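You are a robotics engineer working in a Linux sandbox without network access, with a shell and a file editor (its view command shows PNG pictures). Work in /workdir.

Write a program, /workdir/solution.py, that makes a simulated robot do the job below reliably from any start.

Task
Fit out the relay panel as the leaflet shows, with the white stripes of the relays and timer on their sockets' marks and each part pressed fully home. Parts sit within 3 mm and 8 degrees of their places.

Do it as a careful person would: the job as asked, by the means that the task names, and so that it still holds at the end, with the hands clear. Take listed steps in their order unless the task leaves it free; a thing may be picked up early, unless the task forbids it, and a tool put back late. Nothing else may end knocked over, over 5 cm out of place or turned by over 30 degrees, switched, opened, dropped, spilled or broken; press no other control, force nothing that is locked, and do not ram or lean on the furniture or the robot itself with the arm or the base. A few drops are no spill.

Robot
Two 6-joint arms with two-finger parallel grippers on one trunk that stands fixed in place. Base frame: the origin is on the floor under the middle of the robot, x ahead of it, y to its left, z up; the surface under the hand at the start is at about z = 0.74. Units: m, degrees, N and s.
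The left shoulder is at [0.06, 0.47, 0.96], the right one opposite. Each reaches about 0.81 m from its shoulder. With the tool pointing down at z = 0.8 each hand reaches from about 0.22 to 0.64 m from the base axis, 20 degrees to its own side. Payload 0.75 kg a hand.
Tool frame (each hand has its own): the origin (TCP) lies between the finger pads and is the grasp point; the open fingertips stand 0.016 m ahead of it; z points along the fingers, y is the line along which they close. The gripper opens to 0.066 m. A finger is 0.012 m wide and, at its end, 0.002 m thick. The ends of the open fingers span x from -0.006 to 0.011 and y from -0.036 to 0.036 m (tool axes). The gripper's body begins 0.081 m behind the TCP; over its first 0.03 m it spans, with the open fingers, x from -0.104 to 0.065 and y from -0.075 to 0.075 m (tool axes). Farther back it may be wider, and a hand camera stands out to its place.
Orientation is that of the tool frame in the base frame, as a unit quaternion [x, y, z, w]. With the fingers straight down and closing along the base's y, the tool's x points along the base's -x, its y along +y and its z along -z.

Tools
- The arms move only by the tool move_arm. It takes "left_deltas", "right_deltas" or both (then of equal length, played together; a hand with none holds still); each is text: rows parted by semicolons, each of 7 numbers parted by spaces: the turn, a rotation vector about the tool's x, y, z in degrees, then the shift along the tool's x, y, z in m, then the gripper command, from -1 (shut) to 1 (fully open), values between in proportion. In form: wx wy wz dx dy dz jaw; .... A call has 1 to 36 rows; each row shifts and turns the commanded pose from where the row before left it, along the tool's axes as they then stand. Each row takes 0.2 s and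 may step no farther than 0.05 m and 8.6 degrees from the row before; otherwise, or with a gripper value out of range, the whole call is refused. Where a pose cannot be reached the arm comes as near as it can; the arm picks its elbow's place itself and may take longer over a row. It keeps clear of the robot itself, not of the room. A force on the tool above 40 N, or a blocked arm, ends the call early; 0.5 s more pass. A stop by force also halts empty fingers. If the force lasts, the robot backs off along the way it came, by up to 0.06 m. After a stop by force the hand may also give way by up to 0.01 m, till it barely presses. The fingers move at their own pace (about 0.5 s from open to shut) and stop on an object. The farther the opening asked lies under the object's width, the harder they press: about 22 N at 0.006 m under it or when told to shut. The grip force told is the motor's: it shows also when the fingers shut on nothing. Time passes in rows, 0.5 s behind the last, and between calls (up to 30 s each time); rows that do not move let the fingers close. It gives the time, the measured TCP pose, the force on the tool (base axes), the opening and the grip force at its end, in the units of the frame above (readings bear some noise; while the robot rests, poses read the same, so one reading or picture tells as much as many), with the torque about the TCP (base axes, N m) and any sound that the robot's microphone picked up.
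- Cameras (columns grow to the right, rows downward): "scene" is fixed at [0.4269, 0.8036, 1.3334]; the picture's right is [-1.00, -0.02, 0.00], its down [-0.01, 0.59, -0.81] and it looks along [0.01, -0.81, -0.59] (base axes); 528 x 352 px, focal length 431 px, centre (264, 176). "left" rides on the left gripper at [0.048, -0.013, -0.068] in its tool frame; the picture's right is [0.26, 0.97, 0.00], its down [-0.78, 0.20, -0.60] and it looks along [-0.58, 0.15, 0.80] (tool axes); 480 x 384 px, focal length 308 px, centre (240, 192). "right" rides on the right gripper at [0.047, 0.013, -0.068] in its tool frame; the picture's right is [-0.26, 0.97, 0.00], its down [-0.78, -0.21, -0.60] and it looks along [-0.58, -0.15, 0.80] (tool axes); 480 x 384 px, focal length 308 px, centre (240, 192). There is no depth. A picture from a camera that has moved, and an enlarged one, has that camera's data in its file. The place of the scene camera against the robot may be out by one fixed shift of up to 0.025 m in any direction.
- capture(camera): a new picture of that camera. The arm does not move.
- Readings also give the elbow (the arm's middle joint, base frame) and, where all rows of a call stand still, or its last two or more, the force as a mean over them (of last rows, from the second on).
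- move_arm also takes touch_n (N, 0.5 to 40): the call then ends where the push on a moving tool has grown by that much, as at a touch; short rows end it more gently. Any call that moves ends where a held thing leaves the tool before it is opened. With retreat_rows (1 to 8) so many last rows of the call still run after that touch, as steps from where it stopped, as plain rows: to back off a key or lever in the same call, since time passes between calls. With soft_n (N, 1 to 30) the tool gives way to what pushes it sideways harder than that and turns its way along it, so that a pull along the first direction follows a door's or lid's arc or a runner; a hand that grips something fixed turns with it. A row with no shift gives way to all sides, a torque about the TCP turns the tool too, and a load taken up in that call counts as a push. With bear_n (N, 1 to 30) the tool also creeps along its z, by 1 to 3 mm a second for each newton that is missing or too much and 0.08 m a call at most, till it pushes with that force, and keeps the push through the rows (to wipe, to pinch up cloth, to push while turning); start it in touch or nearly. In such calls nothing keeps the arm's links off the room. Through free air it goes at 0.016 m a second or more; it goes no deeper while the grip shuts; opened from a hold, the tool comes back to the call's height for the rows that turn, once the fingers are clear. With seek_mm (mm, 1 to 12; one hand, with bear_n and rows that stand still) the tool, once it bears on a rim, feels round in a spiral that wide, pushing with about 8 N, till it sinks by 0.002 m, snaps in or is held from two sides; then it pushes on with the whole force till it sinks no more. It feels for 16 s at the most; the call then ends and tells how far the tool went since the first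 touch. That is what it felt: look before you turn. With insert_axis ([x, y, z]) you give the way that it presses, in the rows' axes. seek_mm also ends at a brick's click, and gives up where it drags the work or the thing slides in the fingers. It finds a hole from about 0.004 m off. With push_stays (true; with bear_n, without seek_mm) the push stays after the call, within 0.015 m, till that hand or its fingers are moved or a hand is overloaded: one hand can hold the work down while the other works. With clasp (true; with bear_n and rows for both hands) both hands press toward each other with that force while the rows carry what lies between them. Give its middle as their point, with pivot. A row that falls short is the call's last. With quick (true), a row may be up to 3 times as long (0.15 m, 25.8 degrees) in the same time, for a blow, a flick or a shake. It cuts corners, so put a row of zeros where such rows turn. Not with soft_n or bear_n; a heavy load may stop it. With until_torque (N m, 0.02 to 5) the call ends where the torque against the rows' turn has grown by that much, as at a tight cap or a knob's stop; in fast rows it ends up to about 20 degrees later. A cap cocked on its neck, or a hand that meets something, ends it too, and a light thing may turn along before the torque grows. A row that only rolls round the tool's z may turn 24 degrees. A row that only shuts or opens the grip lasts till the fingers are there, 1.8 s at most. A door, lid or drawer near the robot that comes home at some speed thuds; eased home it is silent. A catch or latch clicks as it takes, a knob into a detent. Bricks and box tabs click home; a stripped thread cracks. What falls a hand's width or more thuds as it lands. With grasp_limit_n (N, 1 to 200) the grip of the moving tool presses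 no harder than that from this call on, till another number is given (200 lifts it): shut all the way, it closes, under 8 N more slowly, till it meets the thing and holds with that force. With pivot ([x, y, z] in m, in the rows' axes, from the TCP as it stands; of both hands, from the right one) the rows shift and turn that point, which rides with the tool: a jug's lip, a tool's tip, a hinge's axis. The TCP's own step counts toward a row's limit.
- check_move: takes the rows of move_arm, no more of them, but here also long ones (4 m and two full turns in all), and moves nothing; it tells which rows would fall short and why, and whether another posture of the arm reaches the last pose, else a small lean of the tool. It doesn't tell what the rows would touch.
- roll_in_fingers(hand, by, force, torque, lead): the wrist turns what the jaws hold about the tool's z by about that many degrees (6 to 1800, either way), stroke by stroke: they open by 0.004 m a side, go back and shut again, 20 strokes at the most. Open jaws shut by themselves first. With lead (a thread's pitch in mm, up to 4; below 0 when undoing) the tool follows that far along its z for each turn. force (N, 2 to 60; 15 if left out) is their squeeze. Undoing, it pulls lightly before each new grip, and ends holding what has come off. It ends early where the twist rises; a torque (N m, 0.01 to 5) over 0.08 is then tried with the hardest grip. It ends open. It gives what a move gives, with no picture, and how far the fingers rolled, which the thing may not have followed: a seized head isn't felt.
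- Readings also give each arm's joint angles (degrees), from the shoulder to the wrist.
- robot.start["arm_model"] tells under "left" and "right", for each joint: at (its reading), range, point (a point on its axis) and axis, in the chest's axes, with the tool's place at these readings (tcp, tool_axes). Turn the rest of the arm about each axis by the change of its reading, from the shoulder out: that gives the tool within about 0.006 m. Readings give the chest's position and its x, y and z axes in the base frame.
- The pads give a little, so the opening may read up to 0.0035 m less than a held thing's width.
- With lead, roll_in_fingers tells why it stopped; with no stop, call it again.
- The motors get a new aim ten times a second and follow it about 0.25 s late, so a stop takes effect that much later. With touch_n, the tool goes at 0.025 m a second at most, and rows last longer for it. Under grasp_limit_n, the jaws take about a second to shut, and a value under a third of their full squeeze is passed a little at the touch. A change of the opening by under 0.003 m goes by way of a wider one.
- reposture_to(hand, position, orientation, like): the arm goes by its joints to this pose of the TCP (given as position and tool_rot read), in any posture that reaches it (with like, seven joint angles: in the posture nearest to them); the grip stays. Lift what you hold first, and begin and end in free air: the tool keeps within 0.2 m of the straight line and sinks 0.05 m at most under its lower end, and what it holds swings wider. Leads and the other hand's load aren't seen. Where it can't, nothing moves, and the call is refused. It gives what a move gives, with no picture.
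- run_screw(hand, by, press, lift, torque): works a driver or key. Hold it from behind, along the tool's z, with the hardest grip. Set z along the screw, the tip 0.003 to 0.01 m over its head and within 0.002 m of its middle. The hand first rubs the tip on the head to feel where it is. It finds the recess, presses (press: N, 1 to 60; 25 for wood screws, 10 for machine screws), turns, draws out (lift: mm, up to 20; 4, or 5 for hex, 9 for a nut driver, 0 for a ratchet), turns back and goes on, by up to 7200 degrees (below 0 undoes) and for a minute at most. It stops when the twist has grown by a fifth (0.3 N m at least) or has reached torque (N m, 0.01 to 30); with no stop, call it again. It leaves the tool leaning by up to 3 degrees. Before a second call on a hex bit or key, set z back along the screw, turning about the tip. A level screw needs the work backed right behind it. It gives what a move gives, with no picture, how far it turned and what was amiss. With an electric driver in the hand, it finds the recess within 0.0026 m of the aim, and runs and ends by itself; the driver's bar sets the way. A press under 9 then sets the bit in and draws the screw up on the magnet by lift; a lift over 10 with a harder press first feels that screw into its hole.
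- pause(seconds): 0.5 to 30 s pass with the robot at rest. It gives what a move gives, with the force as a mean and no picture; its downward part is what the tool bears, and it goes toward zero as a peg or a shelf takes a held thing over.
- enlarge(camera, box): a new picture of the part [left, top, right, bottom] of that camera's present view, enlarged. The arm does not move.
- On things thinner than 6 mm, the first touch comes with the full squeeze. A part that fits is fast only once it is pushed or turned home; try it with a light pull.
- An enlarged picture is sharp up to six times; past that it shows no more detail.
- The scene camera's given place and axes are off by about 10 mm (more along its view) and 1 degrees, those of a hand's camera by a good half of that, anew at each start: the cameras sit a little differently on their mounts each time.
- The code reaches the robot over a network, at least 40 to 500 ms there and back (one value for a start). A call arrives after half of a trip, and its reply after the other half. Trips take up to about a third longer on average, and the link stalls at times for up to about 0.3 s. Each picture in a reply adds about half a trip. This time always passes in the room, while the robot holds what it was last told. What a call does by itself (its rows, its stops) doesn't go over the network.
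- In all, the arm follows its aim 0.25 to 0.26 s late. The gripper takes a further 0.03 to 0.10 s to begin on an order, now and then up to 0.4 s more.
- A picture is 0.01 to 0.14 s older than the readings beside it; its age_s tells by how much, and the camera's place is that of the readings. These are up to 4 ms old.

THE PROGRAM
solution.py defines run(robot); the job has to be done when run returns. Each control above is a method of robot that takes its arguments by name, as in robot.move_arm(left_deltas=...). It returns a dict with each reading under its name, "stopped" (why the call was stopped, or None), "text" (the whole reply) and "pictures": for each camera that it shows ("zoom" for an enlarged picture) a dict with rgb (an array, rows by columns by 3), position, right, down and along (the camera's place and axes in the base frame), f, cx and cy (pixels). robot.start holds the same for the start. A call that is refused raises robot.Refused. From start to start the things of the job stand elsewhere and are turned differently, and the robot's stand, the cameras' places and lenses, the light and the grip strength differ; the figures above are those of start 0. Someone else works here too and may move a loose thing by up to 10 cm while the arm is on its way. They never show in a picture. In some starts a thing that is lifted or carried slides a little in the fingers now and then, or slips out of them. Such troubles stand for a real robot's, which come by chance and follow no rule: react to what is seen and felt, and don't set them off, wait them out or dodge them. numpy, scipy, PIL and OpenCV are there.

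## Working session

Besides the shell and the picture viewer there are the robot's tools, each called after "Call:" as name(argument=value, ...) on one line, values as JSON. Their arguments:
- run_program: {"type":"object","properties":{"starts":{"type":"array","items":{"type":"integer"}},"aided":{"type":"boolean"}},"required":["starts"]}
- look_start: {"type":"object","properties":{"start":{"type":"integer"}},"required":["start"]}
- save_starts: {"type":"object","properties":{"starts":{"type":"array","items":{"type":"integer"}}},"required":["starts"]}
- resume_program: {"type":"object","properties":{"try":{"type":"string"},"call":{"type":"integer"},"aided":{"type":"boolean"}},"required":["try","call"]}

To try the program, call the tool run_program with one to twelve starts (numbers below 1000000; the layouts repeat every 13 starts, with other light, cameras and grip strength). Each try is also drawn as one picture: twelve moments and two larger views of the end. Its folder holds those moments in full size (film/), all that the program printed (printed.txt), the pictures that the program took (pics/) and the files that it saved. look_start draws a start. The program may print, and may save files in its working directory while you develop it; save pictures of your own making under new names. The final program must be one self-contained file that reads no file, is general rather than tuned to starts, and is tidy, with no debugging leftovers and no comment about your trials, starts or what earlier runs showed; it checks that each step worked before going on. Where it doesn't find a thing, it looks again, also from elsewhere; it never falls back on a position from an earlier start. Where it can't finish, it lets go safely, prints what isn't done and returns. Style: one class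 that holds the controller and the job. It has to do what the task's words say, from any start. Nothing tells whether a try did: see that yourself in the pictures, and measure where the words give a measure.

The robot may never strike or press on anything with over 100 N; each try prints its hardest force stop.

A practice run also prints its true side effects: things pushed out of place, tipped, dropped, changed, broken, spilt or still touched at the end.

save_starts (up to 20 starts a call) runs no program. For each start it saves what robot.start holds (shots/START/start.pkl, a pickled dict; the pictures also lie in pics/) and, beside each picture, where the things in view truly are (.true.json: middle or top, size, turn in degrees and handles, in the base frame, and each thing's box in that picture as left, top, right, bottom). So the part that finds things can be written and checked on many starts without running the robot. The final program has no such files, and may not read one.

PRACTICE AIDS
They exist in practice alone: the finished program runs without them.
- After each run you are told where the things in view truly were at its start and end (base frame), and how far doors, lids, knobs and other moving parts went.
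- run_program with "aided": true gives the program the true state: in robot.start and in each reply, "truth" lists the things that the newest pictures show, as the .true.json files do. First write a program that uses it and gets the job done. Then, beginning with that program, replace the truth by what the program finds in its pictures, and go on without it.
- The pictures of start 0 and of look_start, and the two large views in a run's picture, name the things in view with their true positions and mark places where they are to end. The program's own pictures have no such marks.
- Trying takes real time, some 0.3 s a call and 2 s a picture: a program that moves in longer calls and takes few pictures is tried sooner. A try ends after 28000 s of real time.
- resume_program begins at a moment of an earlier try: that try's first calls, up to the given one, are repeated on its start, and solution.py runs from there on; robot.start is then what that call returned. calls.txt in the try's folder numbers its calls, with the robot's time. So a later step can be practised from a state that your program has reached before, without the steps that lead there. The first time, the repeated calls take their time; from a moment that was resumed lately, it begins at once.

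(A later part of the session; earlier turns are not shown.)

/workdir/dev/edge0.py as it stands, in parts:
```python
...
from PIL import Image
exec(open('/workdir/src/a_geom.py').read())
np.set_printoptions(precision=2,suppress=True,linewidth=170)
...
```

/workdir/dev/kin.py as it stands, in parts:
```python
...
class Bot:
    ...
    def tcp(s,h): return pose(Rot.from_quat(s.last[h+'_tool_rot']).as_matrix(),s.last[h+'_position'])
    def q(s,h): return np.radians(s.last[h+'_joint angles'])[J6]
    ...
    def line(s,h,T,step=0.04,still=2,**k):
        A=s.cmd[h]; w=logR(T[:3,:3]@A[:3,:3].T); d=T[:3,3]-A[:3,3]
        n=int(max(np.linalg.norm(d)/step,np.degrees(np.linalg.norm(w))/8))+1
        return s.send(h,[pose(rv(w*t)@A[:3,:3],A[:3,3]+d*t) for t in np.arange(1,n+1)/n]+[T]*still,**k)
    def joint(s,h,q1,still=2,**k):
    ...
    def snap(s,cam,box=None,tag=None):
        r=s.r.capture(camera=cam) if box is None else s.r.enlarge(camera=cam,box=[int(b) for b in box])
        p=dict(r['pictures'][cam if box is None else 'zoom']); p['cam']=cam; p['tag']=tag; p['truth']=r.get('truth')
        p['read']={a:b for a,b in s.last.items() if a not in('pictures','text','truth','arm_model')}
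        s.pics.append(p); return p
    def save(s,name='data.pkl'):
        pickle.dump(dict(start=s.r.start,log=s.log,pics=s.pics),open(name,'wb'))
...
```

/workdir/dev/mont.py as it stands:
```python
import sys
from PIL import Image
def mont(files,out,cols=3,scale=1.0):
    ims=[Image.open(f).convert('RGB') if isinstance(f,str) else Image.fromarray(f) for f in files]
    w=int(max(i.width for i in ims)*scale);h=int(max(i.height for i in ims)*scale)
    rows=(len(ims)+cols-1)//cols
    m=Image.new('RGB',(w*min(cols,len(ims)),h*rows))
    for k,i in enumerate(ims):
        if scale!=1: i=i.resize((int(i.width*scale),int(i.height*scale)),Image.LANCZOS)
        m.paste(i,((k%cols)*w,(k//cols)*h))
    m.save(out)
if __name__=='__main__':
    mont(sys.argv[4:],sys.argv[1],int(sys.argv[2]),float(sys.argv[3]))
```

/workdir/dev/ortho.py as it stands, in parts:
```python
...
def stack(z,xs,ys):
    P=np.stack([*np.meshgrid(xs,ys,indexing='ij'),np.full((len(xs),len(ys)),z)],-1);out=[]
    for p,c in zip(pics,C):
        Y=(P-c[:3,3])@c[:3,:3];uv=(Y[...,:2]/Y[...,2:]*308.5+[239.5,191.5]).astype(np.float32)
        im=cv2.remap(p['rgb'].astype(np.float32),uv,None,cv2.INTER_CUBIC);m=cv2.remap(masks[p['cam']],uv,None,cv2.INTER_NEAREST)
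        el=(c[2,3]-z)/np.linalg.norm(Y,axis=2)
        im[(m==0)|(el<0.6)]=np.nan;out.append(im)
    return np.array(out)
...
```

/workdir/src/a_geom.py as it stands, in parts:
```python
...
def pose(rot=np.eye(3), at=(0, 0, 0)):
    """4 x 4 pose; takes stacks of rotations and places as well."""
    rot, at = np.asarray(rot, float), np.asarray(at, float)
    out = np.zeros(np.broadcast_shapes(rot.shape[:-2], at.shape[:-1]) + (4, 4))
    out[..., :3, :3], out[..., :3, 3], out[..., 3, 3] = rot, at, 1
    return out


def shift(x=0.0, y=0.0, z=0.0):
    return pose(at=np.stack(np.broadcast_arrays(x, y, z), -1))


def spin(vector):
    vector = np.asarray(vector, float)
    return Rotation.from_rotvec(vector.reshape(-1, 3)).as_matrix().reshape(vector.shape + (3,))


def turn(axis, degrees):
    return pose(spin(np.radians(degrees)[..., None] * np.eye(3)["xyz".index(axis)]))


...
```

View /workdir/view/a.png

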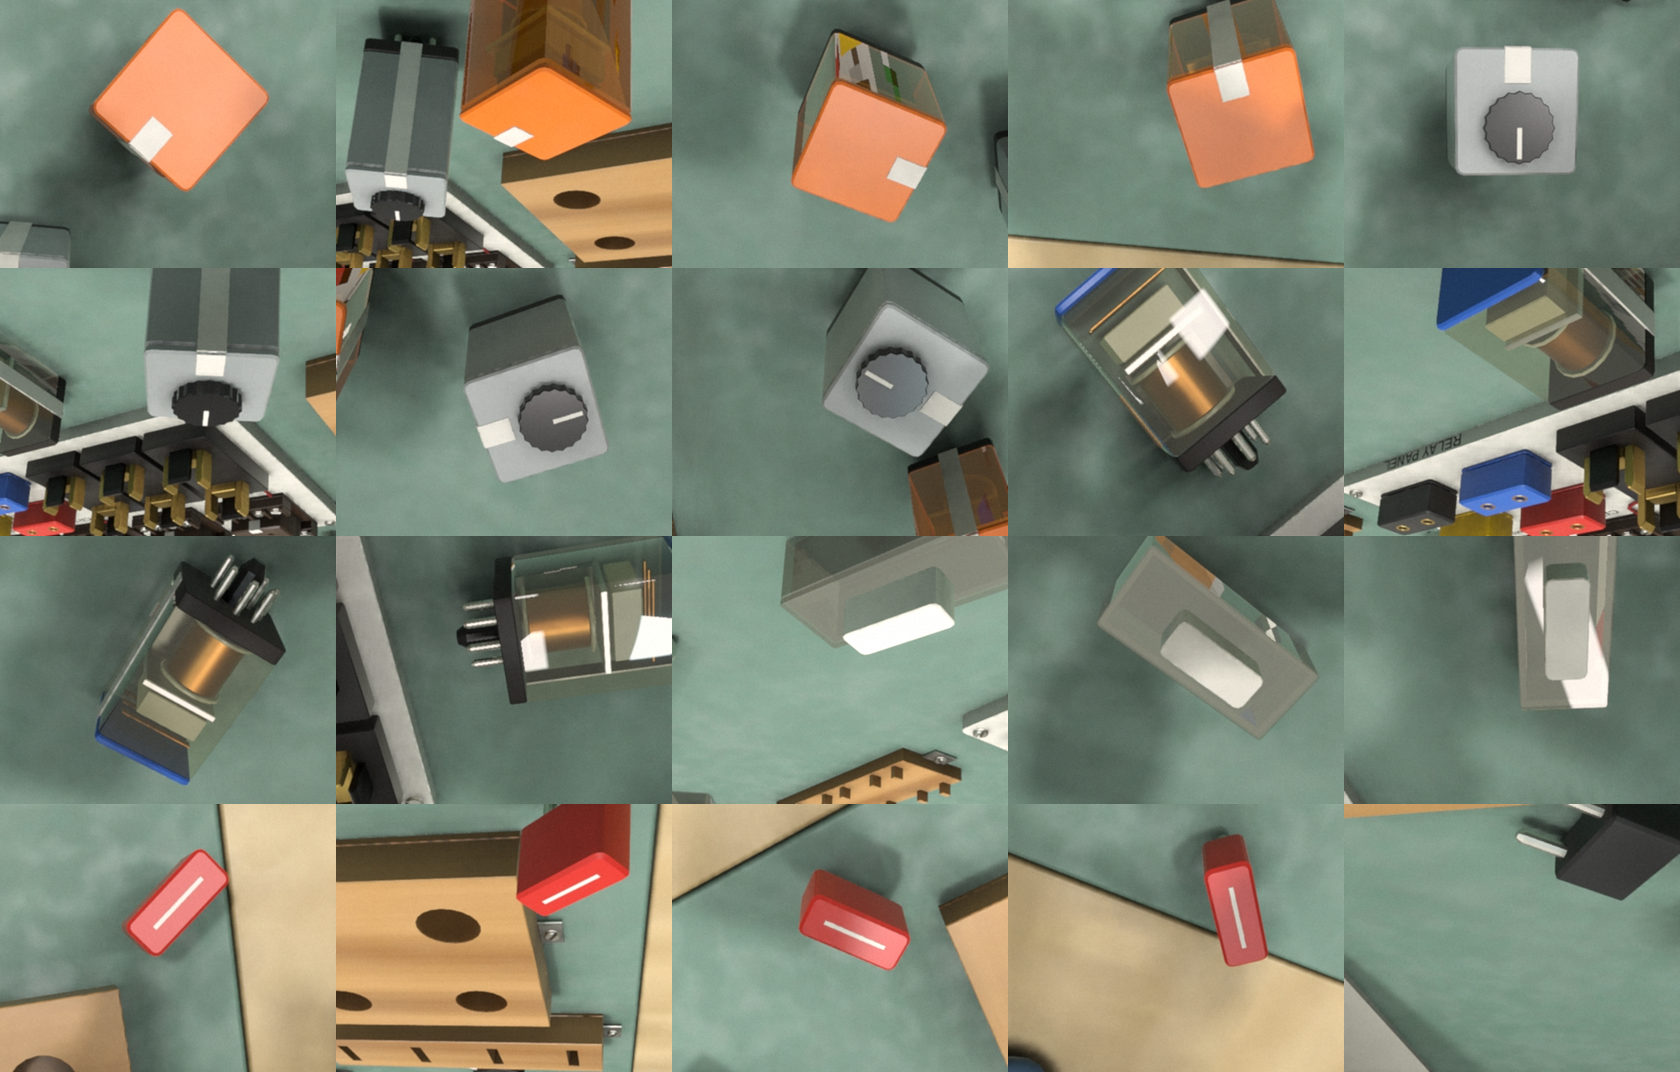

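```bash
cd /workdir
cat > src/d_arm.py <<'E'


# ---------------------------------------------------------------- the arms' geometry

SIDE = {"left": 1, "right": -1}
SHOULDER = {hand: np.array([0.06, 0.47 * side, 0.96]) for hand, side in SIDE.items()}
ELBOW_AHEAD, UPPER_ARM, FOREARM, HAND = 0.0595, 0.3, 0.3, 0.1997
STRETCH = 0.602
FULL_OPENING = 0.066
PARKED = np.array([0.0, -35, 115, 0, 90, 0])


def forward(hand, angles):
    """Tool pose for joint angles in degrees."""
    waist, shoulder, elbow, twist, wrist, roll = np.moveaxis(angles, -1, 0)
    return (shift(*SHOULDER[hand]) @ turn("z", waist) @ turn("y", shoulder) @ shift(ELBOW_AHEAD, 0, UPPER_ARM)
            @ turn("y", elbow) @ shift(z=FOREARM) @ turn("z", twist) @ turn("y", wrist) @ turn("z", roll)
            @ shift(z=HAND))


def wrist_of(hand, tool):
    return tool[..., :3, 3] - HAND * tool[..., :3, 2] - SHOULDER[hand]


def joints(hand, tool):
    """Joint angles for a tool pose; a pose out of reach is drawn toward the shoulder."""
    x, y, z = np.moveaxis(wrist_of(hand, tool), -1, 0)
    out = np.minimum(np.hypot(x, y), np.sqrt(np.maximum(STRETCH ** 2 - z ** 2, 0)))
    upper, kink = np.hypot(ELBOW_AHEAD, UPPER_ARM), np.arctan2(ELBOW_AHEAD, UPPER_ARM)
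    bend = np.arccos(np.clip((out ** 2 + z ** 2 - upper ** 2 - FOREARM ** 2) / (2 * upper * FOREARM), -1, 1))
    lean = np.arctan2(out, z) - np.arctan2(FOREARM * np.sin(bend), upper + FOREARM * np.cos(bend))
    waist = np.arctan2(y, x)
    forearm = turn("z", np.degrees(waist)) @ turn("y", np.degrees(lean + bend))
    rest = np.swapaxes(forearm, -1, -2) @ tool
    return np.degrees(np.stack([waist, lean - kink, bend + kink, np.arctan2(rest[..., 1, 2], rest[..., 0, 2]),
                                np.arccos(np.clip(rest[..., 2, 2], -1, 1)),
                                np.arctan2(rest[..., 2, 1], -rest[..., 2, 0])], -1))


def survey_poses(hand):
    """Tool poses, high over the bench, from which a hand sees all that it can reach."""
    side = SIDE[hand]
    rings = ((0.24, 0, -5, (-5, 20, 45, 65)), (0.42, 0, 0, (55, 33, 10)),
             (0.40, 80, 0, (0, 30, 58)), (0.53, 160, 15, (52, 32, 10)), (0.50, -75, 5, (25, 52)))
    return [shift(*SHOULDER[hand][:2], 1.03) @ turn("z", -side * bearing) @ shift(reach)
            @ turn("y", 180 - lean) @ turn("z", side * roll)
            for reach, roll, lean, bearings in rings for bearing in bearings]
E
python3 - <<'E'
import re
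p='/workdir/src/a_geom.py';s=open(p).read()
s=s.replace('''    return pose(spin(np.radians(degrees)[..., None] * np.eye(3)["xyz".index(axis)]))
''','''    angle = np.radians(degrees)
    a, b = {"x": (1, 2), "y": (2, 0), "z": (0, 1)}[axis]
    out = np.tile(np.eye(4), np.shape(angle) + (1, 1))
    out[..., a, a] = out[..., b, b] = np.cos(angle)
    out[..., b, a], out[..., a, b] = np.sin(angle), -np.sin(angle)
    return out
''')
open(p,'w').write(s)
E
cat > dev/build.py <<'E'
import glob,sys
s=''.join(open(f).read() for f in sorted(glob.glob('/workdir/src/*.py')))
open('/workdir/dev/lib.py','w').write(s)
if sys.argv[1:]: s="import os; os.environ['OPENBLAS_NUM_THREADS']='1'\n"+s
for f in sys.argv[1:]: s+='\n\n'+open(f).read()
open('/workdir/solution.py','w').write(s)
E
cat > dev/x_survey.py <<'E'
import sys,pickle; sys.path.insert(0,'/workdir/dev')
import kin
def run(robot):
    b=kin.Bot(robot);sg=lambda h:np.array([-1,1,1,-1,1,-1]) if h=='left' else 1
    for h in SIDE:
        print(joints(h,b.tcp(h))*sg(h),np.degrees(b.q(h)));b.line(h,shift(z=1.05-b.tcp(h)[2,3])@b.cmd[h],still=0)
    b.joint('right',np.radians(PARKED))
    for h in SIDE:
        for T in survey_poses(h):
            b.joint(h,np.radians(joints(h,T)*sg(h)),still=3);b.snap(h)
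        b.joint(h,np.radians(PARKED))
    b.snap('scene');b.save()
E
python3 dev/build.py dev/x_survey.py; cd dev; python3 -c "
from lib import *
np.set_printoptions(precision=2,suppress=True)
for T in survey_poses('left'): q=joints('left',T);print(q,np.abs(forward('left',q)-T).max(),T[:3,3])"
```

```text
[  5.   -18.85 115.4   -0.    88.46  -0.  ] 2.220446049250313e-16 [0.3  0.49 1.03]
[-20.   -18.85 115.4   -0.    88.46  -0.  ] 2.220446049250313e-16 [0.29 0.39 1.03]
[-45.   -18.85 115.4    0.    88.46   0.  ] 2.220446049250313e-16 [0.23 0.3  1.03]
[-65.   -18.85 115.4   -0.    88.46   0.  ] 2.220446049250313e-16 [0.16 0.25 1.03]
[-55.    11.93  80.27   0.    87.8   -0.  ] 2.195393848072258e-16 [0.3  0.13 1.03]
[-33.    11.93  80.27   0.    87.8   -0.  ] 2.195393848072258e-16 [0.41 0.24 1.03]
[-10.    11.93  80.27  -0.    87.8    0.  ] 2.195393848072258e-16 [0.47 0.4  1.03]
[ 0.    7.99 85.67  0.   86.35 80.  ] 3.3184288522324296e-16 [0.46 0.47 1.03]
[-30.     7.99  85.67  -0.    86.35  80.  ] 3.1945289287910433e-16 [0.41 0.27 1.03]
[-58.     7.99  85.67   0.    86.35  80.  ] 3.1945289287910423e-16 [0.27 0.13 1.03]
[-52.    24.53  62.67   0.    77.8  160.  ] 2.220446049250313e-16 [0.39 0.05 1.03]
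[-32.    24.53  62.67   0.    77.8  160.  ] 1.1102230246251565e-16 [0.51 0.19 1.03]
[-10.    24.53  62.67  -0.    77.8  160.  ] 1.1102230246251565e-16 [0.58 0.38 1.03]
[-25.    25.67  59.68  -0.    89.65 -75.  ] 3.469446951953614e-16 [0.51 0.26 1.03]
[-52.    25.67  59.68   0.    89.65 -75.  ] 2.7755575615628914e-16 [0.37 0.08 1.03]
```

Call:
run_program(starts=[26,27,28,29,31,32,33,35], aided=true)

```text
start 26: the program ran to its end; ended at 117 s after 66 calls; force stops 0; side effects: none; picture: runs/011_start26/film.png
truly, at the start (base frame, m): blue topped relay middle [0.428, 0.023, 0.772], turned 10.0 degrees; orange relay middle [0.369, 0.105, 0.772], turned 87.0 degrees; blue topped relay middle [0.312, 0.234, 0.772], turned 125.0 degrees; grey timer middle [0.49, 0.203, 0.766], turned 158.0 degrees; green fuse middle [0.485, -0.093, 0.747], turned -71.0 degrees; green fuse middle [0.72, -0.181, 0.747], turned -171.0 degrees; red fuse middle [0.615, -0.135, 0.747], turned 81.0 degrees; clear fuse cover middle [0.542, -0.196, 0.758], turned 25.0 degrees; clear fuse cover middle [0.573, -0.296, 0.758], turned -160.0 degrees; clear fuse cover middle [0.278, -0.045, 0.758], turned -16.0 degrees; red link plug middle [0.292, 0.152, 0.759], turned 100.0 degrees; yellow link plug middle [0.412, -0.033, 0.759], turned 93.0 degrees; blue link plug middle [0.614, 0.399, 0.759], turned -160.0 degrees; black link plug middle [0.674, 0.131, 0.759], turned -94.0 degrees; new blue coil middle [0.485, -0.36, 0.753], turned -82.0 degrees
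truly, at the end (base frame, m): blue topped relay middle [0.428, 0.023, 0.772], turned 10.0 degrees; orange relay middle [0.369, 0.105, 0.772], turned 87.0 degrees; blue topped relay middle [0.312, 0.234, 0.772], turned 125.0 degrees; grey timer middle [0.49, 0.203, 0.766], turned 158.0 degrees; green fuse middle [0.485, -0.093, 0.747], turned -71.0 degrees; green fuse middle [0.72, -0.181, 0.747], turned -171.0 degrees; red fuse middle [0.615, -0.135, 0.747], turned 81.0 degrees; clear fuse cover middle [0.542, -0.196, 0.758], turned 25.0 degrees; clear fuse cover middle [0.573, -0.296, 0.758], turned -160.0 degrees; red link plug middle [0.292, 0.152, 0.759], turned 100.0 degrees; yellow link plug middle [0.412, -0.033, 0.759], turned 93.0 degrees; blue link plug middle [0.614, 0.399, 0.759], turned -160.0 degrees; black link plug middle [0.674, 0.131, 0.759], turned -94.0 degrees; grey arc cover middle [0.5, -0.52, 0.83], turned -90.0 degrees; red armature middle [0.5, -0.52, 0.812], turned -90.0 degrees; white coil retainer middle [0.5, -0.52, 0.79], turned -90.0 degrees
[3.67466899e+01 8.78166289e+00 9.28177017e+01 4.40107224e-02
 7.92258235e+01 3.66235597e+01] [36.8  8.8 92.8  0.  79.3 36.6]
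[5.30049874e+01 2.13183762e+01 6.58855376e+01 4.21816169e-02
 9.36900634e+01 5.27781909e+01] [53.  21.3 65.9  0.1 93.7 52.7]

start 27: the program ran to its end; ended at 93 s after 66 calls; force stops 0; side effects: none; picture: runs/011_start27/film.png
truly, at the start (base frame, m): blue topped relay middle [0.389, -0.057, 0.756], turned -107.0 degrees; orange relay middle [0.371, 0.242, 0.756], turned 68.0 degrees; blue topped relay middle [0.421, -0.001, 0.772], turned -119.0 degrees; grey timer middle [0.529, 0.112, 0.774], turned 81.0 degrees; green fuse middle [0.448, -0.204, 0.747], turned 103.0 degrees; green fuse middle [0.375, -0.405, 0.747], turned -42.0 degrees; red fuse middle [0.568, -0.445, 0.747], turned 127.0 degrees; clear fuse cover middle [0.555, -0.215, 0.758], turned 99.0 degrees; clear fuse cover middle [0.616, -0.342, 0.758], turned -151.0 degrees; clear fuse cover middle [0.315, -0.221, 0.758], turned 65.0 degrees; red link plug middle [0.666, -0.129, 0.759], turned 76.0 degrees; yellow link plug middle [0.636, 0.098, 0.746], turned 119.0 degrees; blue link plug middle [0.682, 0.188, 0.759], turned 68.0 degrees; black link plug middle [0.429, 0.046, 0.751], turned 179.0 degrees; new blue coil middle [0.485, -0.46, 0.753], turned -82.0 degrees
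truly, at the end (base frame, m): blue topped relay middle [0.389, -0.057, 0.756], turned -107.0 degrees; orange relay middle [0.371, 0.242, 0.756], turned 68.0 degrees; blue topped relay middle [0.421, -0.001, 0.772], turned -119.0 degrees; grey timer middle [0.529, 0.112, 0.774], turned 81.0 degrees; green fuse middle [0.448, -0.204, 0.747], turned 103.0 degrees; green fuse middle [0.375, -0.405, 0.747], turned -42.0 degrees; red fuse middle [0.568, -0.445, 0.747], turned 127.0 degrees; clear fuse cover middle [0.555, -0.215, 0.758], turned 99.0 degrees; clear fuse cover middle [0.616, -0.342, 0.758], turned -151.0 degrees; clear fuse cover middle [0.315, -0.221, 0.758], turned 65.0 degrees; red link plug middle [0.666, -0.129, 0.759], turned 76.0 degrees; yellow link plug middle [0.636, 0.098, 0.746], turned 119.0 degrees; blue link plug middle [0.682, 0.188, 0.759], turned 68.0 degrees; black link plug middle [0.429, 0.046, 0.751], turned 179.0 degrees; grey arc cover middle [0.5, -0.62, 0.83], turned -90.0 degrees; red armature middle [0.5, -0.62, 0.812], turned -90.0 degrees
[53.1577404  22.56956591 62.46006607  0.1139461  95.77265665 52.93922473] [53.2 22.6 62.3  0.1 95.9 52.9]
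[ 3.48569127e+01  6.94356236e+00  8.07110558e+01 -4.94664719e-02
  9.30774499e+01  3.47399811e+01] [34.9  7.  80.6  0.  93.2 34.7]

start 28: the program ran to its end; ended at 91 s after 66 calls; force stops 0; side effects: none; picture: runs/011_start28/film.png
truly, at the start (base frame, m): blue topped relay middle [0.698, 0.194, 0.772], turned -180.0 degrees; orange relay middle [0.637, 0.227, 0.772], turned 25.0 degrees; blue topped relay middle [0.717, 0.364, 0.772], turned 73.0 degrees; grey timer middle [0.35, 0.212, 0.774], turned 149.0 degrees; green fuse middle [0.491, -0.079, 0.755], turned 92.0 degrees; green fuse middle [0.658, -0.086, 0.747], turned 166.0 degrees; red fuse middle [0.604, -0.207, 0.747], turned 167.0 degrees; clear fuse cover middle [0.658, 0.067, 0.758], turned -11.0 degrees; clear fuse cover middle [0.377, -0.15, 0.758], turned 111.0 degrees; clear fuse cover middle [0.328, 0.094, 0.758], turned 93.0 degrees; red link plug middle [0.359, 0.354, 0.759], turned 137.0 degrees; yellow link plug middle [0.411, 0.28, 0.759], turned -50.0 degrees; blue link plug middle [0.478, 0.316, 0.759], turned -114.0 degrees; black link plug middle [0.609, 0.295, 0.759], turned -1.0 degrees; new blue coil middle [0.485, -0.26, 0.753], turned -82.0 degrees; grey arc cover middle [0.5, -0.42, 0.83], turned -90.0 degrees
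truly, at the end (base frame, m): blue topped relay middle [0.698, 0.194, 0.772], turned -180.0 degrees; orange relay middle [0.637, 0.227, 0.772], turned 25.0 degrees; blue topped relay middle [0.717, 0.364, 0.772], turned 73.0 degrees; grey timer middle [0.35, 0.212, 0.774], turned 149.0 degrees; green fuse middle [0.491, -0.079, 0.755], turned 92.0 degrees; green fuse middle [0.658, -0.086, 0.747], turned 166.0 degrees; red fuse middle [0.604, -0.207, 0.747], turned 167.0 degrees; clear fuse cover middle [0.658, 0.067, 0.758], turned -11.0 degrees; clear fuse cover middle [0.377, -0.15, 0.758], turned 111.0 degrees; clear fuse cover middle [0.328, 0.094, 0.758], turned 93.0 degrees; red link plug middle [0.359, 0.354, 0.759], turned 137.0 degrees; yellow link plug middle [0.411, 0.28, 0.759], turned -50.0 degrees; blue link plug middle [0.478, 0.316, 0.759], turned -114.0 degrees; black link plug middle [0.609, 0.295, 0.759], turned -1.0 degrees; grey arc cover middle [0.5, -0.42, 0.83], turned -90.0 degrees; red armature middle [0.5, -0.42, 0.812], turned -90.0 degrees
[34.11479295 -1.78835026 98.22486942 -0.15455219 84.35904171 34.01646085] [34.1 -1.8 98.2 -0.1 84.4 34. ]
[5.60587827e+01 3.56022720e+01 5.20698517e+01 2.45458737e-02
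 9.33132965e+01 5.57162169e+01] [56.  35.6 52.1  0.1 93.3 55.7]

start 29: the program ran to its end; ended at 100 s after 66 calls; force stops 0; side effects: none; picture: runs/011_start29/film.png
truly, at the start (base frame, m): blue topped relay middle [0.296, 0.331, 0.756], turned 136.0 degrees; orange relay middle [0.679, 0.34, 0.772], turned 41.0 degrees; blue topped relay middle [0.397, 0.281, 0.756], turned 57.0 degrees; grey timer middle [0.475, 0.213, 0.768], turned 90.0 degrees; green fuse middle [0.354, 0.038, 0.747], turned 82.0 degrees; green fuse middle [0.387, 0.117, 0.747], turned 51.0 degrees; red fuse middle [0.377, -0.042, 0.747], turned 172.0 degrees; clear fuse cover middle [0.543, -0.098, 0.758], turned -87.0 degrees; clear fuse cover middle [0.296, -0.13, 0.758], turned 164.0 degrees; clear fuse cover middle [0.407, -0.301, 0.758], turned 10.0 degrees; red link plug middle [0.541, 0.206, 0.759], turned 118.0 degrees; yellow link plug middle [0.66, 0.124, 0.759], turned -67.0 degrees; blue link plug middle [0.692, 0.397, 0.759], turned 175.0 degrees; black link plug middle [0.3, 0.162, 0.759], turned 163.0 degrees
truly, at the end (base frame, m): blue topped relay middle [0.296, 0.331, 0.756], turned 136.0 degrees; orange relay middle [0.679, 0.34, 0.772], turned 41.0 degrees; blue topped relay middle [0.397, 0.281, 0.756], turned 57.0 degrees; grey timer middle [0.475, 0.213, 0.768], turned 90.0 degrees; green fuse middle [0.387, 0.117, 0.747], turned 51.0 degrees; clear fuse cover middle [0.543, -0.098, 0.758], turned -87.0 degrees; clear fuse cover middle [0.407, -0.301, 0.758], turned 10.0 degrees; red link plug middle [0.541, 0.206, 0.759], turned 118.0 degrees; yellow link plug middle [0.66, 0.124, 0.759], turned -67.0 degrees; blue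 link plug middle [0.692, 0.397, 0.759], turned 175.0 degrees; black link plug middle [0.3, 0.162, 0.759], turned 163.0 degrees; grey arc cover middle [0.5, -0.52, 0.83], turned -90.0 degrees; red armature middle [0.5, -0.52, 0.812], turned -90.0 degrees; white coil retainer middle [0.5, -0.52, 0.79], turned -90.0 degrees; burnt coil middle [0.5, -0.52, 0.773], turned -90.0 degrees; new blue coil middle [0.485, -0.36, 0.753], turned -82.0 degrees
[ 3.21069355e+01  2.61404689e+00  8.32561123e+01 -2.37428731e-02
  9.49558186e+01  3.19904634e+01] [32.1  2.7 83.2  0.  95.1 31.9]
[ 6.08429196e+01  1.86003410e+01  6.17609432e+01 -3.69049737e-02
  1.00406547e+02  6.06073139e+01] [ 6.080e+01  1.850e+01  6.180e+01 -1.000e-01  1.004e+02  6.060e+01]

start 31: the program ran to its end; ended at 100 s after 66 calls; force stops 0; side effects: none; picture: runs/011_start31/film.png
truly, at the start (base frame, m): blue topped relay middle [0.322, 0.125, 0.772], turned 57.0 degrees; orange relay middle [0.354, 0.022, 0.772], turned 92.0 degrees; blue topped relay middle [0.397, 0.39, 0.772], turned 51.0 degrees; grey timer middle [0.688, 0.125, 0.756], turned 177.0 degrees; green fuse middle [0.648, -0.148, 0.747], turned -70.0 degrees; green fuse middle [0.564, -0.107, 0.747], turned 65.0 degrees; red fuse middle [0.428, -0.045, 0.752], turned 104.0 degrees; clear fuse cover middle [0.562, -0.179, 0.758], turned 102.0 degrees; clear fuse cover middle [0.641, -0.079, 0.758], turned 178.0 degrees; clear fuse cover middle [0.544, -0.256, 0.758], turned 167.0 degrees; red link plug middle [0.618, 0.214, 0.762], turned 0.0 degrees; yellow link plug middle [0.383, 0.144, 0.759], turned 27.0 degrees; blue link plug middle [0.446, 0.204, 0.759], turned 46.0 degrees; black link plug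 middle [0.353, 0.222, 0.759], turned 50.0 degrees; new blue coil middle [0.485, -0.36, 0.753], turned -82.0 degrees
truly, at the end (base frame, m): blue topped relay middle [0.322, 0.125, 0.772], turned 57.0 degrees; orange relay middle [0.354, 0.022, 0.772], turned 92.0 degrees; blue topped relay middle [0.397, 0.39, 0.772], turned 51.0 degrees; grey timer middle [0.688, 0.125, 0.756], turned 177.0 degrees; green fuse middle [0.564, -0.107, 0.747], turned 65.0 degrees; red fuse middle [0.428, -0.045, 0.752], turned 104.0 degrees; clear fuse cover middle [0.562, -0.179, 0.758], turned 102.0 degrees; clear fuse cover middle [0.641, -0.079, 0.758], turned 178.0 degrees; clear fuse cover middle [0.544, -0.256, 0.758], turned 167.0 degrees; red link plug middle [0.618, 0.214, 0.762], turned 0.0 degrees; yellow link plug middle [0.383, 0.144, 0.759], turned 27.0 degrees; blue link plug middle [0.446, 0.204, 0.759], turned 46.0 degrees; black link plug middle [0.353, 0.222, 0.759], turned 50.0 degrees; grey arc cover middle [0.5, -0.52, 0.83], turned -90.0 degrees; red armature middle [0.5, -0.52, 0.812], turned -90.0 degrees; white coil retainer middle [0.5, -0.52, 0.79], turned -90.0 degrees
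[ 4.01112771e+01  4.98451662e+00  8.20186335e+01 -7.08200306e-02
  9.38040295e+01  3.98778935e+01] [40.1  5.  81.9  0.  93.9 39.8]
[5.28875466e+01 2.05842667e+01 7.25785218e+01 3.93984824e-02
 8.77313123e+01 5.25419062e+01] [52.9 20.6 72.6  0.  87.8 52.6]

start 32: the program ran to its end; ended at 110 s after 66 calls; force stops 0; side effects: none; picture: runs/011_start32/film.png
truly, at the start (base frame, m): blue topped relay middle [0.321, 0.126, 0.772], turned 102.0 degrees; orange relay middle [0.661, 0.422, 0.772], turned -33.0 degrees; blue topped relay middle [0.588, 0.105, 0.772], turned 58.0 degrees; grey timer middle [0.628, 0.178, 0.756], turned 75.0 degrees; green fuse middle [0.346, -0.219, 0.747], turned 62.0 degrees; green fuse middle [0.328, 0.019, 0.747], turned 2.0 degrees; red fuse middle [0.451, 0.102, 0.755], turned 87.0 degrees; clear fuse cover middle [0.288, -0.037, 0.758], turned 79.0 degrees; clear fuse cover middle [0.526, -0.168, 0.758], turned 23.0 degrees; clear fuse cover middle [0.61, -0.056, 0.758], turned -160.0 degrees; red link plug middle [0.757, 0.284, 0.759], turned -22.0 degrees; yellow link plug middle [0.38, 0.146, 0.759], turned 158.0 degrees; blue link plug middle [0.336, 0.241, 0.759], turned -22.0 degrees; black link plug middle [0.386, 0.246, 0.759], turned 60.0 degrees; new blue coil middle [0.435, -0.31, 0.753], turned -82.0 degrees
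truly, at the end (base frame, m): blue topped relay middle [0.321, 0.126, 0.772], turned 102.0 degrees; orange relay middle [0.661, 0.422, 0.772], turned -33.0 degrees; blue topped relay middle [0.588, 0.105, 0.772], turned 58.0 degrees; grey timer middle [0.628, 0.178, 0.756], turned 75.0 degrees; green fuse middle [0.328, 0.019, 0.747], turned 2.0 degrees; red fuse middle [0.451, 0.102, 0.755], turned 87.0 degrees; clear fuse cover middle [0.288, -0.037, 0.758], turned 79.0 degrees; clear fuse cover middle [0.526, -0.168, 0.758], turned 23.0 degrees; clear fuse cover middle [0.61, -0.056, 0.758], turned -160.0 degrees; red link plug middle [0.757, 0.284, 0.759], turned -22.0 degrees; yellow link plug middle [0.38, 0.146, 0.759], turned 158.0 degrees; blue link plug middle [0.336, 0.241, 0.759], turned -22.0 degrees; black link plug middle [0.386, 0.246, 0.759], turned 60.0 degrees; grey arc cover middle [0.45, -0.47, 0.83], turned -90.0 degrees; white coil retainer middle [0.45, -0.47, 0.79], turned -90.0 degrees; burnt coil middle [0.45, -0.47, 0.773], turned -90.0 degrees
[ 4.96539630e+01  2.98569749e+00  8.03557609e+01 -9.74225335e-02
  9.74791829e+01  4.95273821e+01] [49.6  3.  80.4 -0.1 97.5 49.5]
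[ 5.53227178e+01  3.23168570e+01  6.18614462e+01 -5.26268375e-02
  8.69014406e+01  5.50968748e+01] [55.3 32.3 61.8  0.  87.  55. ]

start 33: the program ran to its end; ended at 91 s after 66 calls; force stops 0; side effects: none; picture: runs/011_start33/film.png
truly, at the start (base frame, m): blue topped relay middle [0.63, 0.146, 0.772], turned 98.0 degrees; orange relay middle [0.619, -0.057, 0.772], turned 84.0 degrees; blue topped relay middle [0.632, 0.073, 0.772], turned 16.0 degrees; grey timer middle [0.547, -0.06, 0.77], turned -160.0 degrees; green fuse middle [0.353, -0.236, 0.747], turned -3.0 degrees; green fuse middle [0.459, -0.538, 0.747], turned 13.0 degrees; red fuse middle [0.624, -0.114, 0.747], turned 53.0 degrees; clear fuse cover middle [0.302, -0.468, 0.758], turned 80.0 degrees; clear fuse cover middle [0.53, -0.51, 0.758], turned 143.0 degrees; clear fuse cover middle [0.615, -0.354, 0.758], turned -166.0 degrees; red link plug middle [0.347, -0.069, 0.759], turned -86.0 degrees; yellow link plug middle [0.539, -0.372, 0.759], turned -26.0 degrees; blue link plug middle [0.309, 0.071, 0.759], turned -177.0 degrees; black link plug middle [0.492, 0.127, 0.759], turned 67.0 degrees; blue work shirt middle [0.467, 0.373, 0.784], its own corners (two of the hem, then the upper outer ends) [[0.373, 0.365, 0.744], [0.477, 0.392, 0.742], [0.386, 0.244, 0.752], [0.398, 0.432, 0.741]], the middle of its top edge [0.577, 0.341, 0.744], 12% lying open
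truly, at the end (base frame, m): blue topped relay middle [0.63, 0.146, 0.772], turned 98.0 degrees; orange relay middle [0.619, -0.057, 0.772], turned 84.0 degrees; blue topped relay middle [0.632, 0.073, 0.772], turned 16.0 degrees; grey timer middle [0.547, -0.06, 0.77], turned -160.0 degrees; green fuse middle [0.353, -0.236, 0.747], turned -3.0 degrees; green fuse middle [0.459, -0.538, 0.747], turned 13.0 degrees; red fuse middle [0.624, -0.114, 0.747], turned 53.0 degrees; clear fuse cover middle [0.302, -0.468, 0.758], turned 80.0 degrees; clear fuse cover middle [0.53, -0.51, 0.758], turned 143.0 degrees; clear fuse cover middle [0.615, -0.354, 0.758], turned -166.0 degrees; red link plug middle [0.347, -0.069, 0.759], turned -86.0 degrees; yellow link plug middle [0.539, -0.372, 0.759], turned -26.0 degrees; blue link plug middle [0.309, 0.071, 0.759], turned -177.0 degrees; black link plug middle [0.492, 0.127, 0.759], turned 67.0 degrees; blue work shirt middle [0.467, 0.373, 0.784], its own corners (two of the hem, then the upper outer ends) [[0.373, 0.365, 0.744], [0.477, 0.392, 0.742], [0.386, 0.244, 0.752], [0.398, 0.432, 0.741]], the middle of its top edge [0.577, 0.341, 0.744], 12% lying open; new blue coil middle [0.435, -0.61, 0.753], turned -82.0 degrees
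[ 5.52381265e+01  3.20160365e+01  5.24082259e+01 -8.40878898e-02
  9.64957879e+01  5.48855108e+01] [55.2 32.1 52.3  0.  96.7 54.9]
[ 3.58941666e+01  6.37290552e+00  8.93597539e+01 -6.21613619e-02
  8.51601677e+01  3.57853022e+01] [35.9  6.4 89.3  0.  85.2 35.8]

start 35: the program ran to its end; ended at 105 s after 66 calls; force stops 0; side effects: none; picture: runs/011_start35/film.png
truly, at the start (base frame, m): blue topped relay middle [0.517, 0.228, 0.756], turned 22.0 degrees; orange relay middle [0.346, 0.077, 0.772], turned -147.0 degrees; blue topped relay middle [0.397, -0.061, 0.772], turned -126.0 degrees; grey timer middle [0.574, 0.023, 0.768], turned 0.0 degrees; green fuse middle [0.427, -0.147, 0.752], turned 125.0 degrees; green fuse middle [0.386, -0.424, 0.747], turned -137.0 degrees; red fuse middle [0.291, -0.246, 0.747], turned 97.0 degrees; clear fuse cover middle [0.546, -0.463, 0.758], turned 102.0 degrees; clear fuse cover middle [0.391, -0.279, 0.758], turned -45.0 degrees; clear fuse cover middle [0.611, -0.329, 0.758], turned -117.0 degrees; red link plug middle [0.309, -0.133, 0.759], turned -26.0 degrees; yellow link plug middle [0.349, -0.082, 0.759], turned -101.0 degrees; blue link plug middle [0.514, 0.012, 0.749], turned -22.0 degrees; black link plug middle [0.665, -0.154, 0.759], turned -8.0 degrees; new blue coil middle [0.485, -0.56, 0.753], turned -82.0 degrees
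truly, at the end (base frame, m): blue topped relay middle [0.517, 0.228, 0.756], turned 22.0 degrees; orange relay middle [0.346, 0.077, 0.772], turned -147.0 degrees; blue topped relay middle [0.397, -0.061, 0.772], turned -126.0 degrees; grey timer middle [0.574, 0.023, 0.768], turned 0.0 degrees; green fuse middle [0.427, -0.147, 0.752], turned 125.0 degrees; green fuse middle [0.386, -0.424, 0.747], turned -137.0 degrees; red fuse middle [0.291, -0.246, 0.747], turned 97.0 degrees; clear fuse cover middle [0.546, -0.463, 0.758], turned 102.0 degrees; clear fuse cover middle [0.391, -0.279, 0.758], turned -45.0 degrees; clear fuse cover middle [0.611, -0.329, 0.758], turned -117.0 degrees; red link plug middle [0.309, -0.133, 0.759], turned -26.0 degrees; yellow link plug middle [0.349, -0.082, 0.759], turned -101.0 degrees; blue link plug middle [0.514, 0.012, 0.749], turned -22.0 degrees; black link plug middle [0.665, -0.154, 0.759], turned -8.0 degrees; blue work shirt middle [0.517, 0.423, 0.784], its own corners (two of the hem, then the upper outer ends) [[0.423, 0.415, 0.744], [0.527, 0.442, 0.742], [0.436, 0.294, 0.752], [0.448, 0.482, 0.741]], the middle of its top edge [0.627, 0.391, 0.744], 12% lying open; new blue coil middle [0.485, -0.56, 0.753], turned -82.0 degrees
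[6.07898457e+01 1.85694722e+01 6.27947546e+01 6.37603373e-02
 9.94596861e+01 6.05706899e+01] [60.8 18.6 62.7  0.1 99.5 60.6]
[ 3.89372803e+01  2.98586973e-01  9.67279353e+01 -7.01855819e-02
  8.36179386e+01  3.87162914e+01] [38.9  0.3 96.8 -0.1 83.6 38.7]
```

```bash
cd /workdir; python3 dev/mont.py view/a.png 6 0.6 $(ls runs/011_start35/pics/*.png | grep -v 000_ | head -30)
```

```text
(no output)
```

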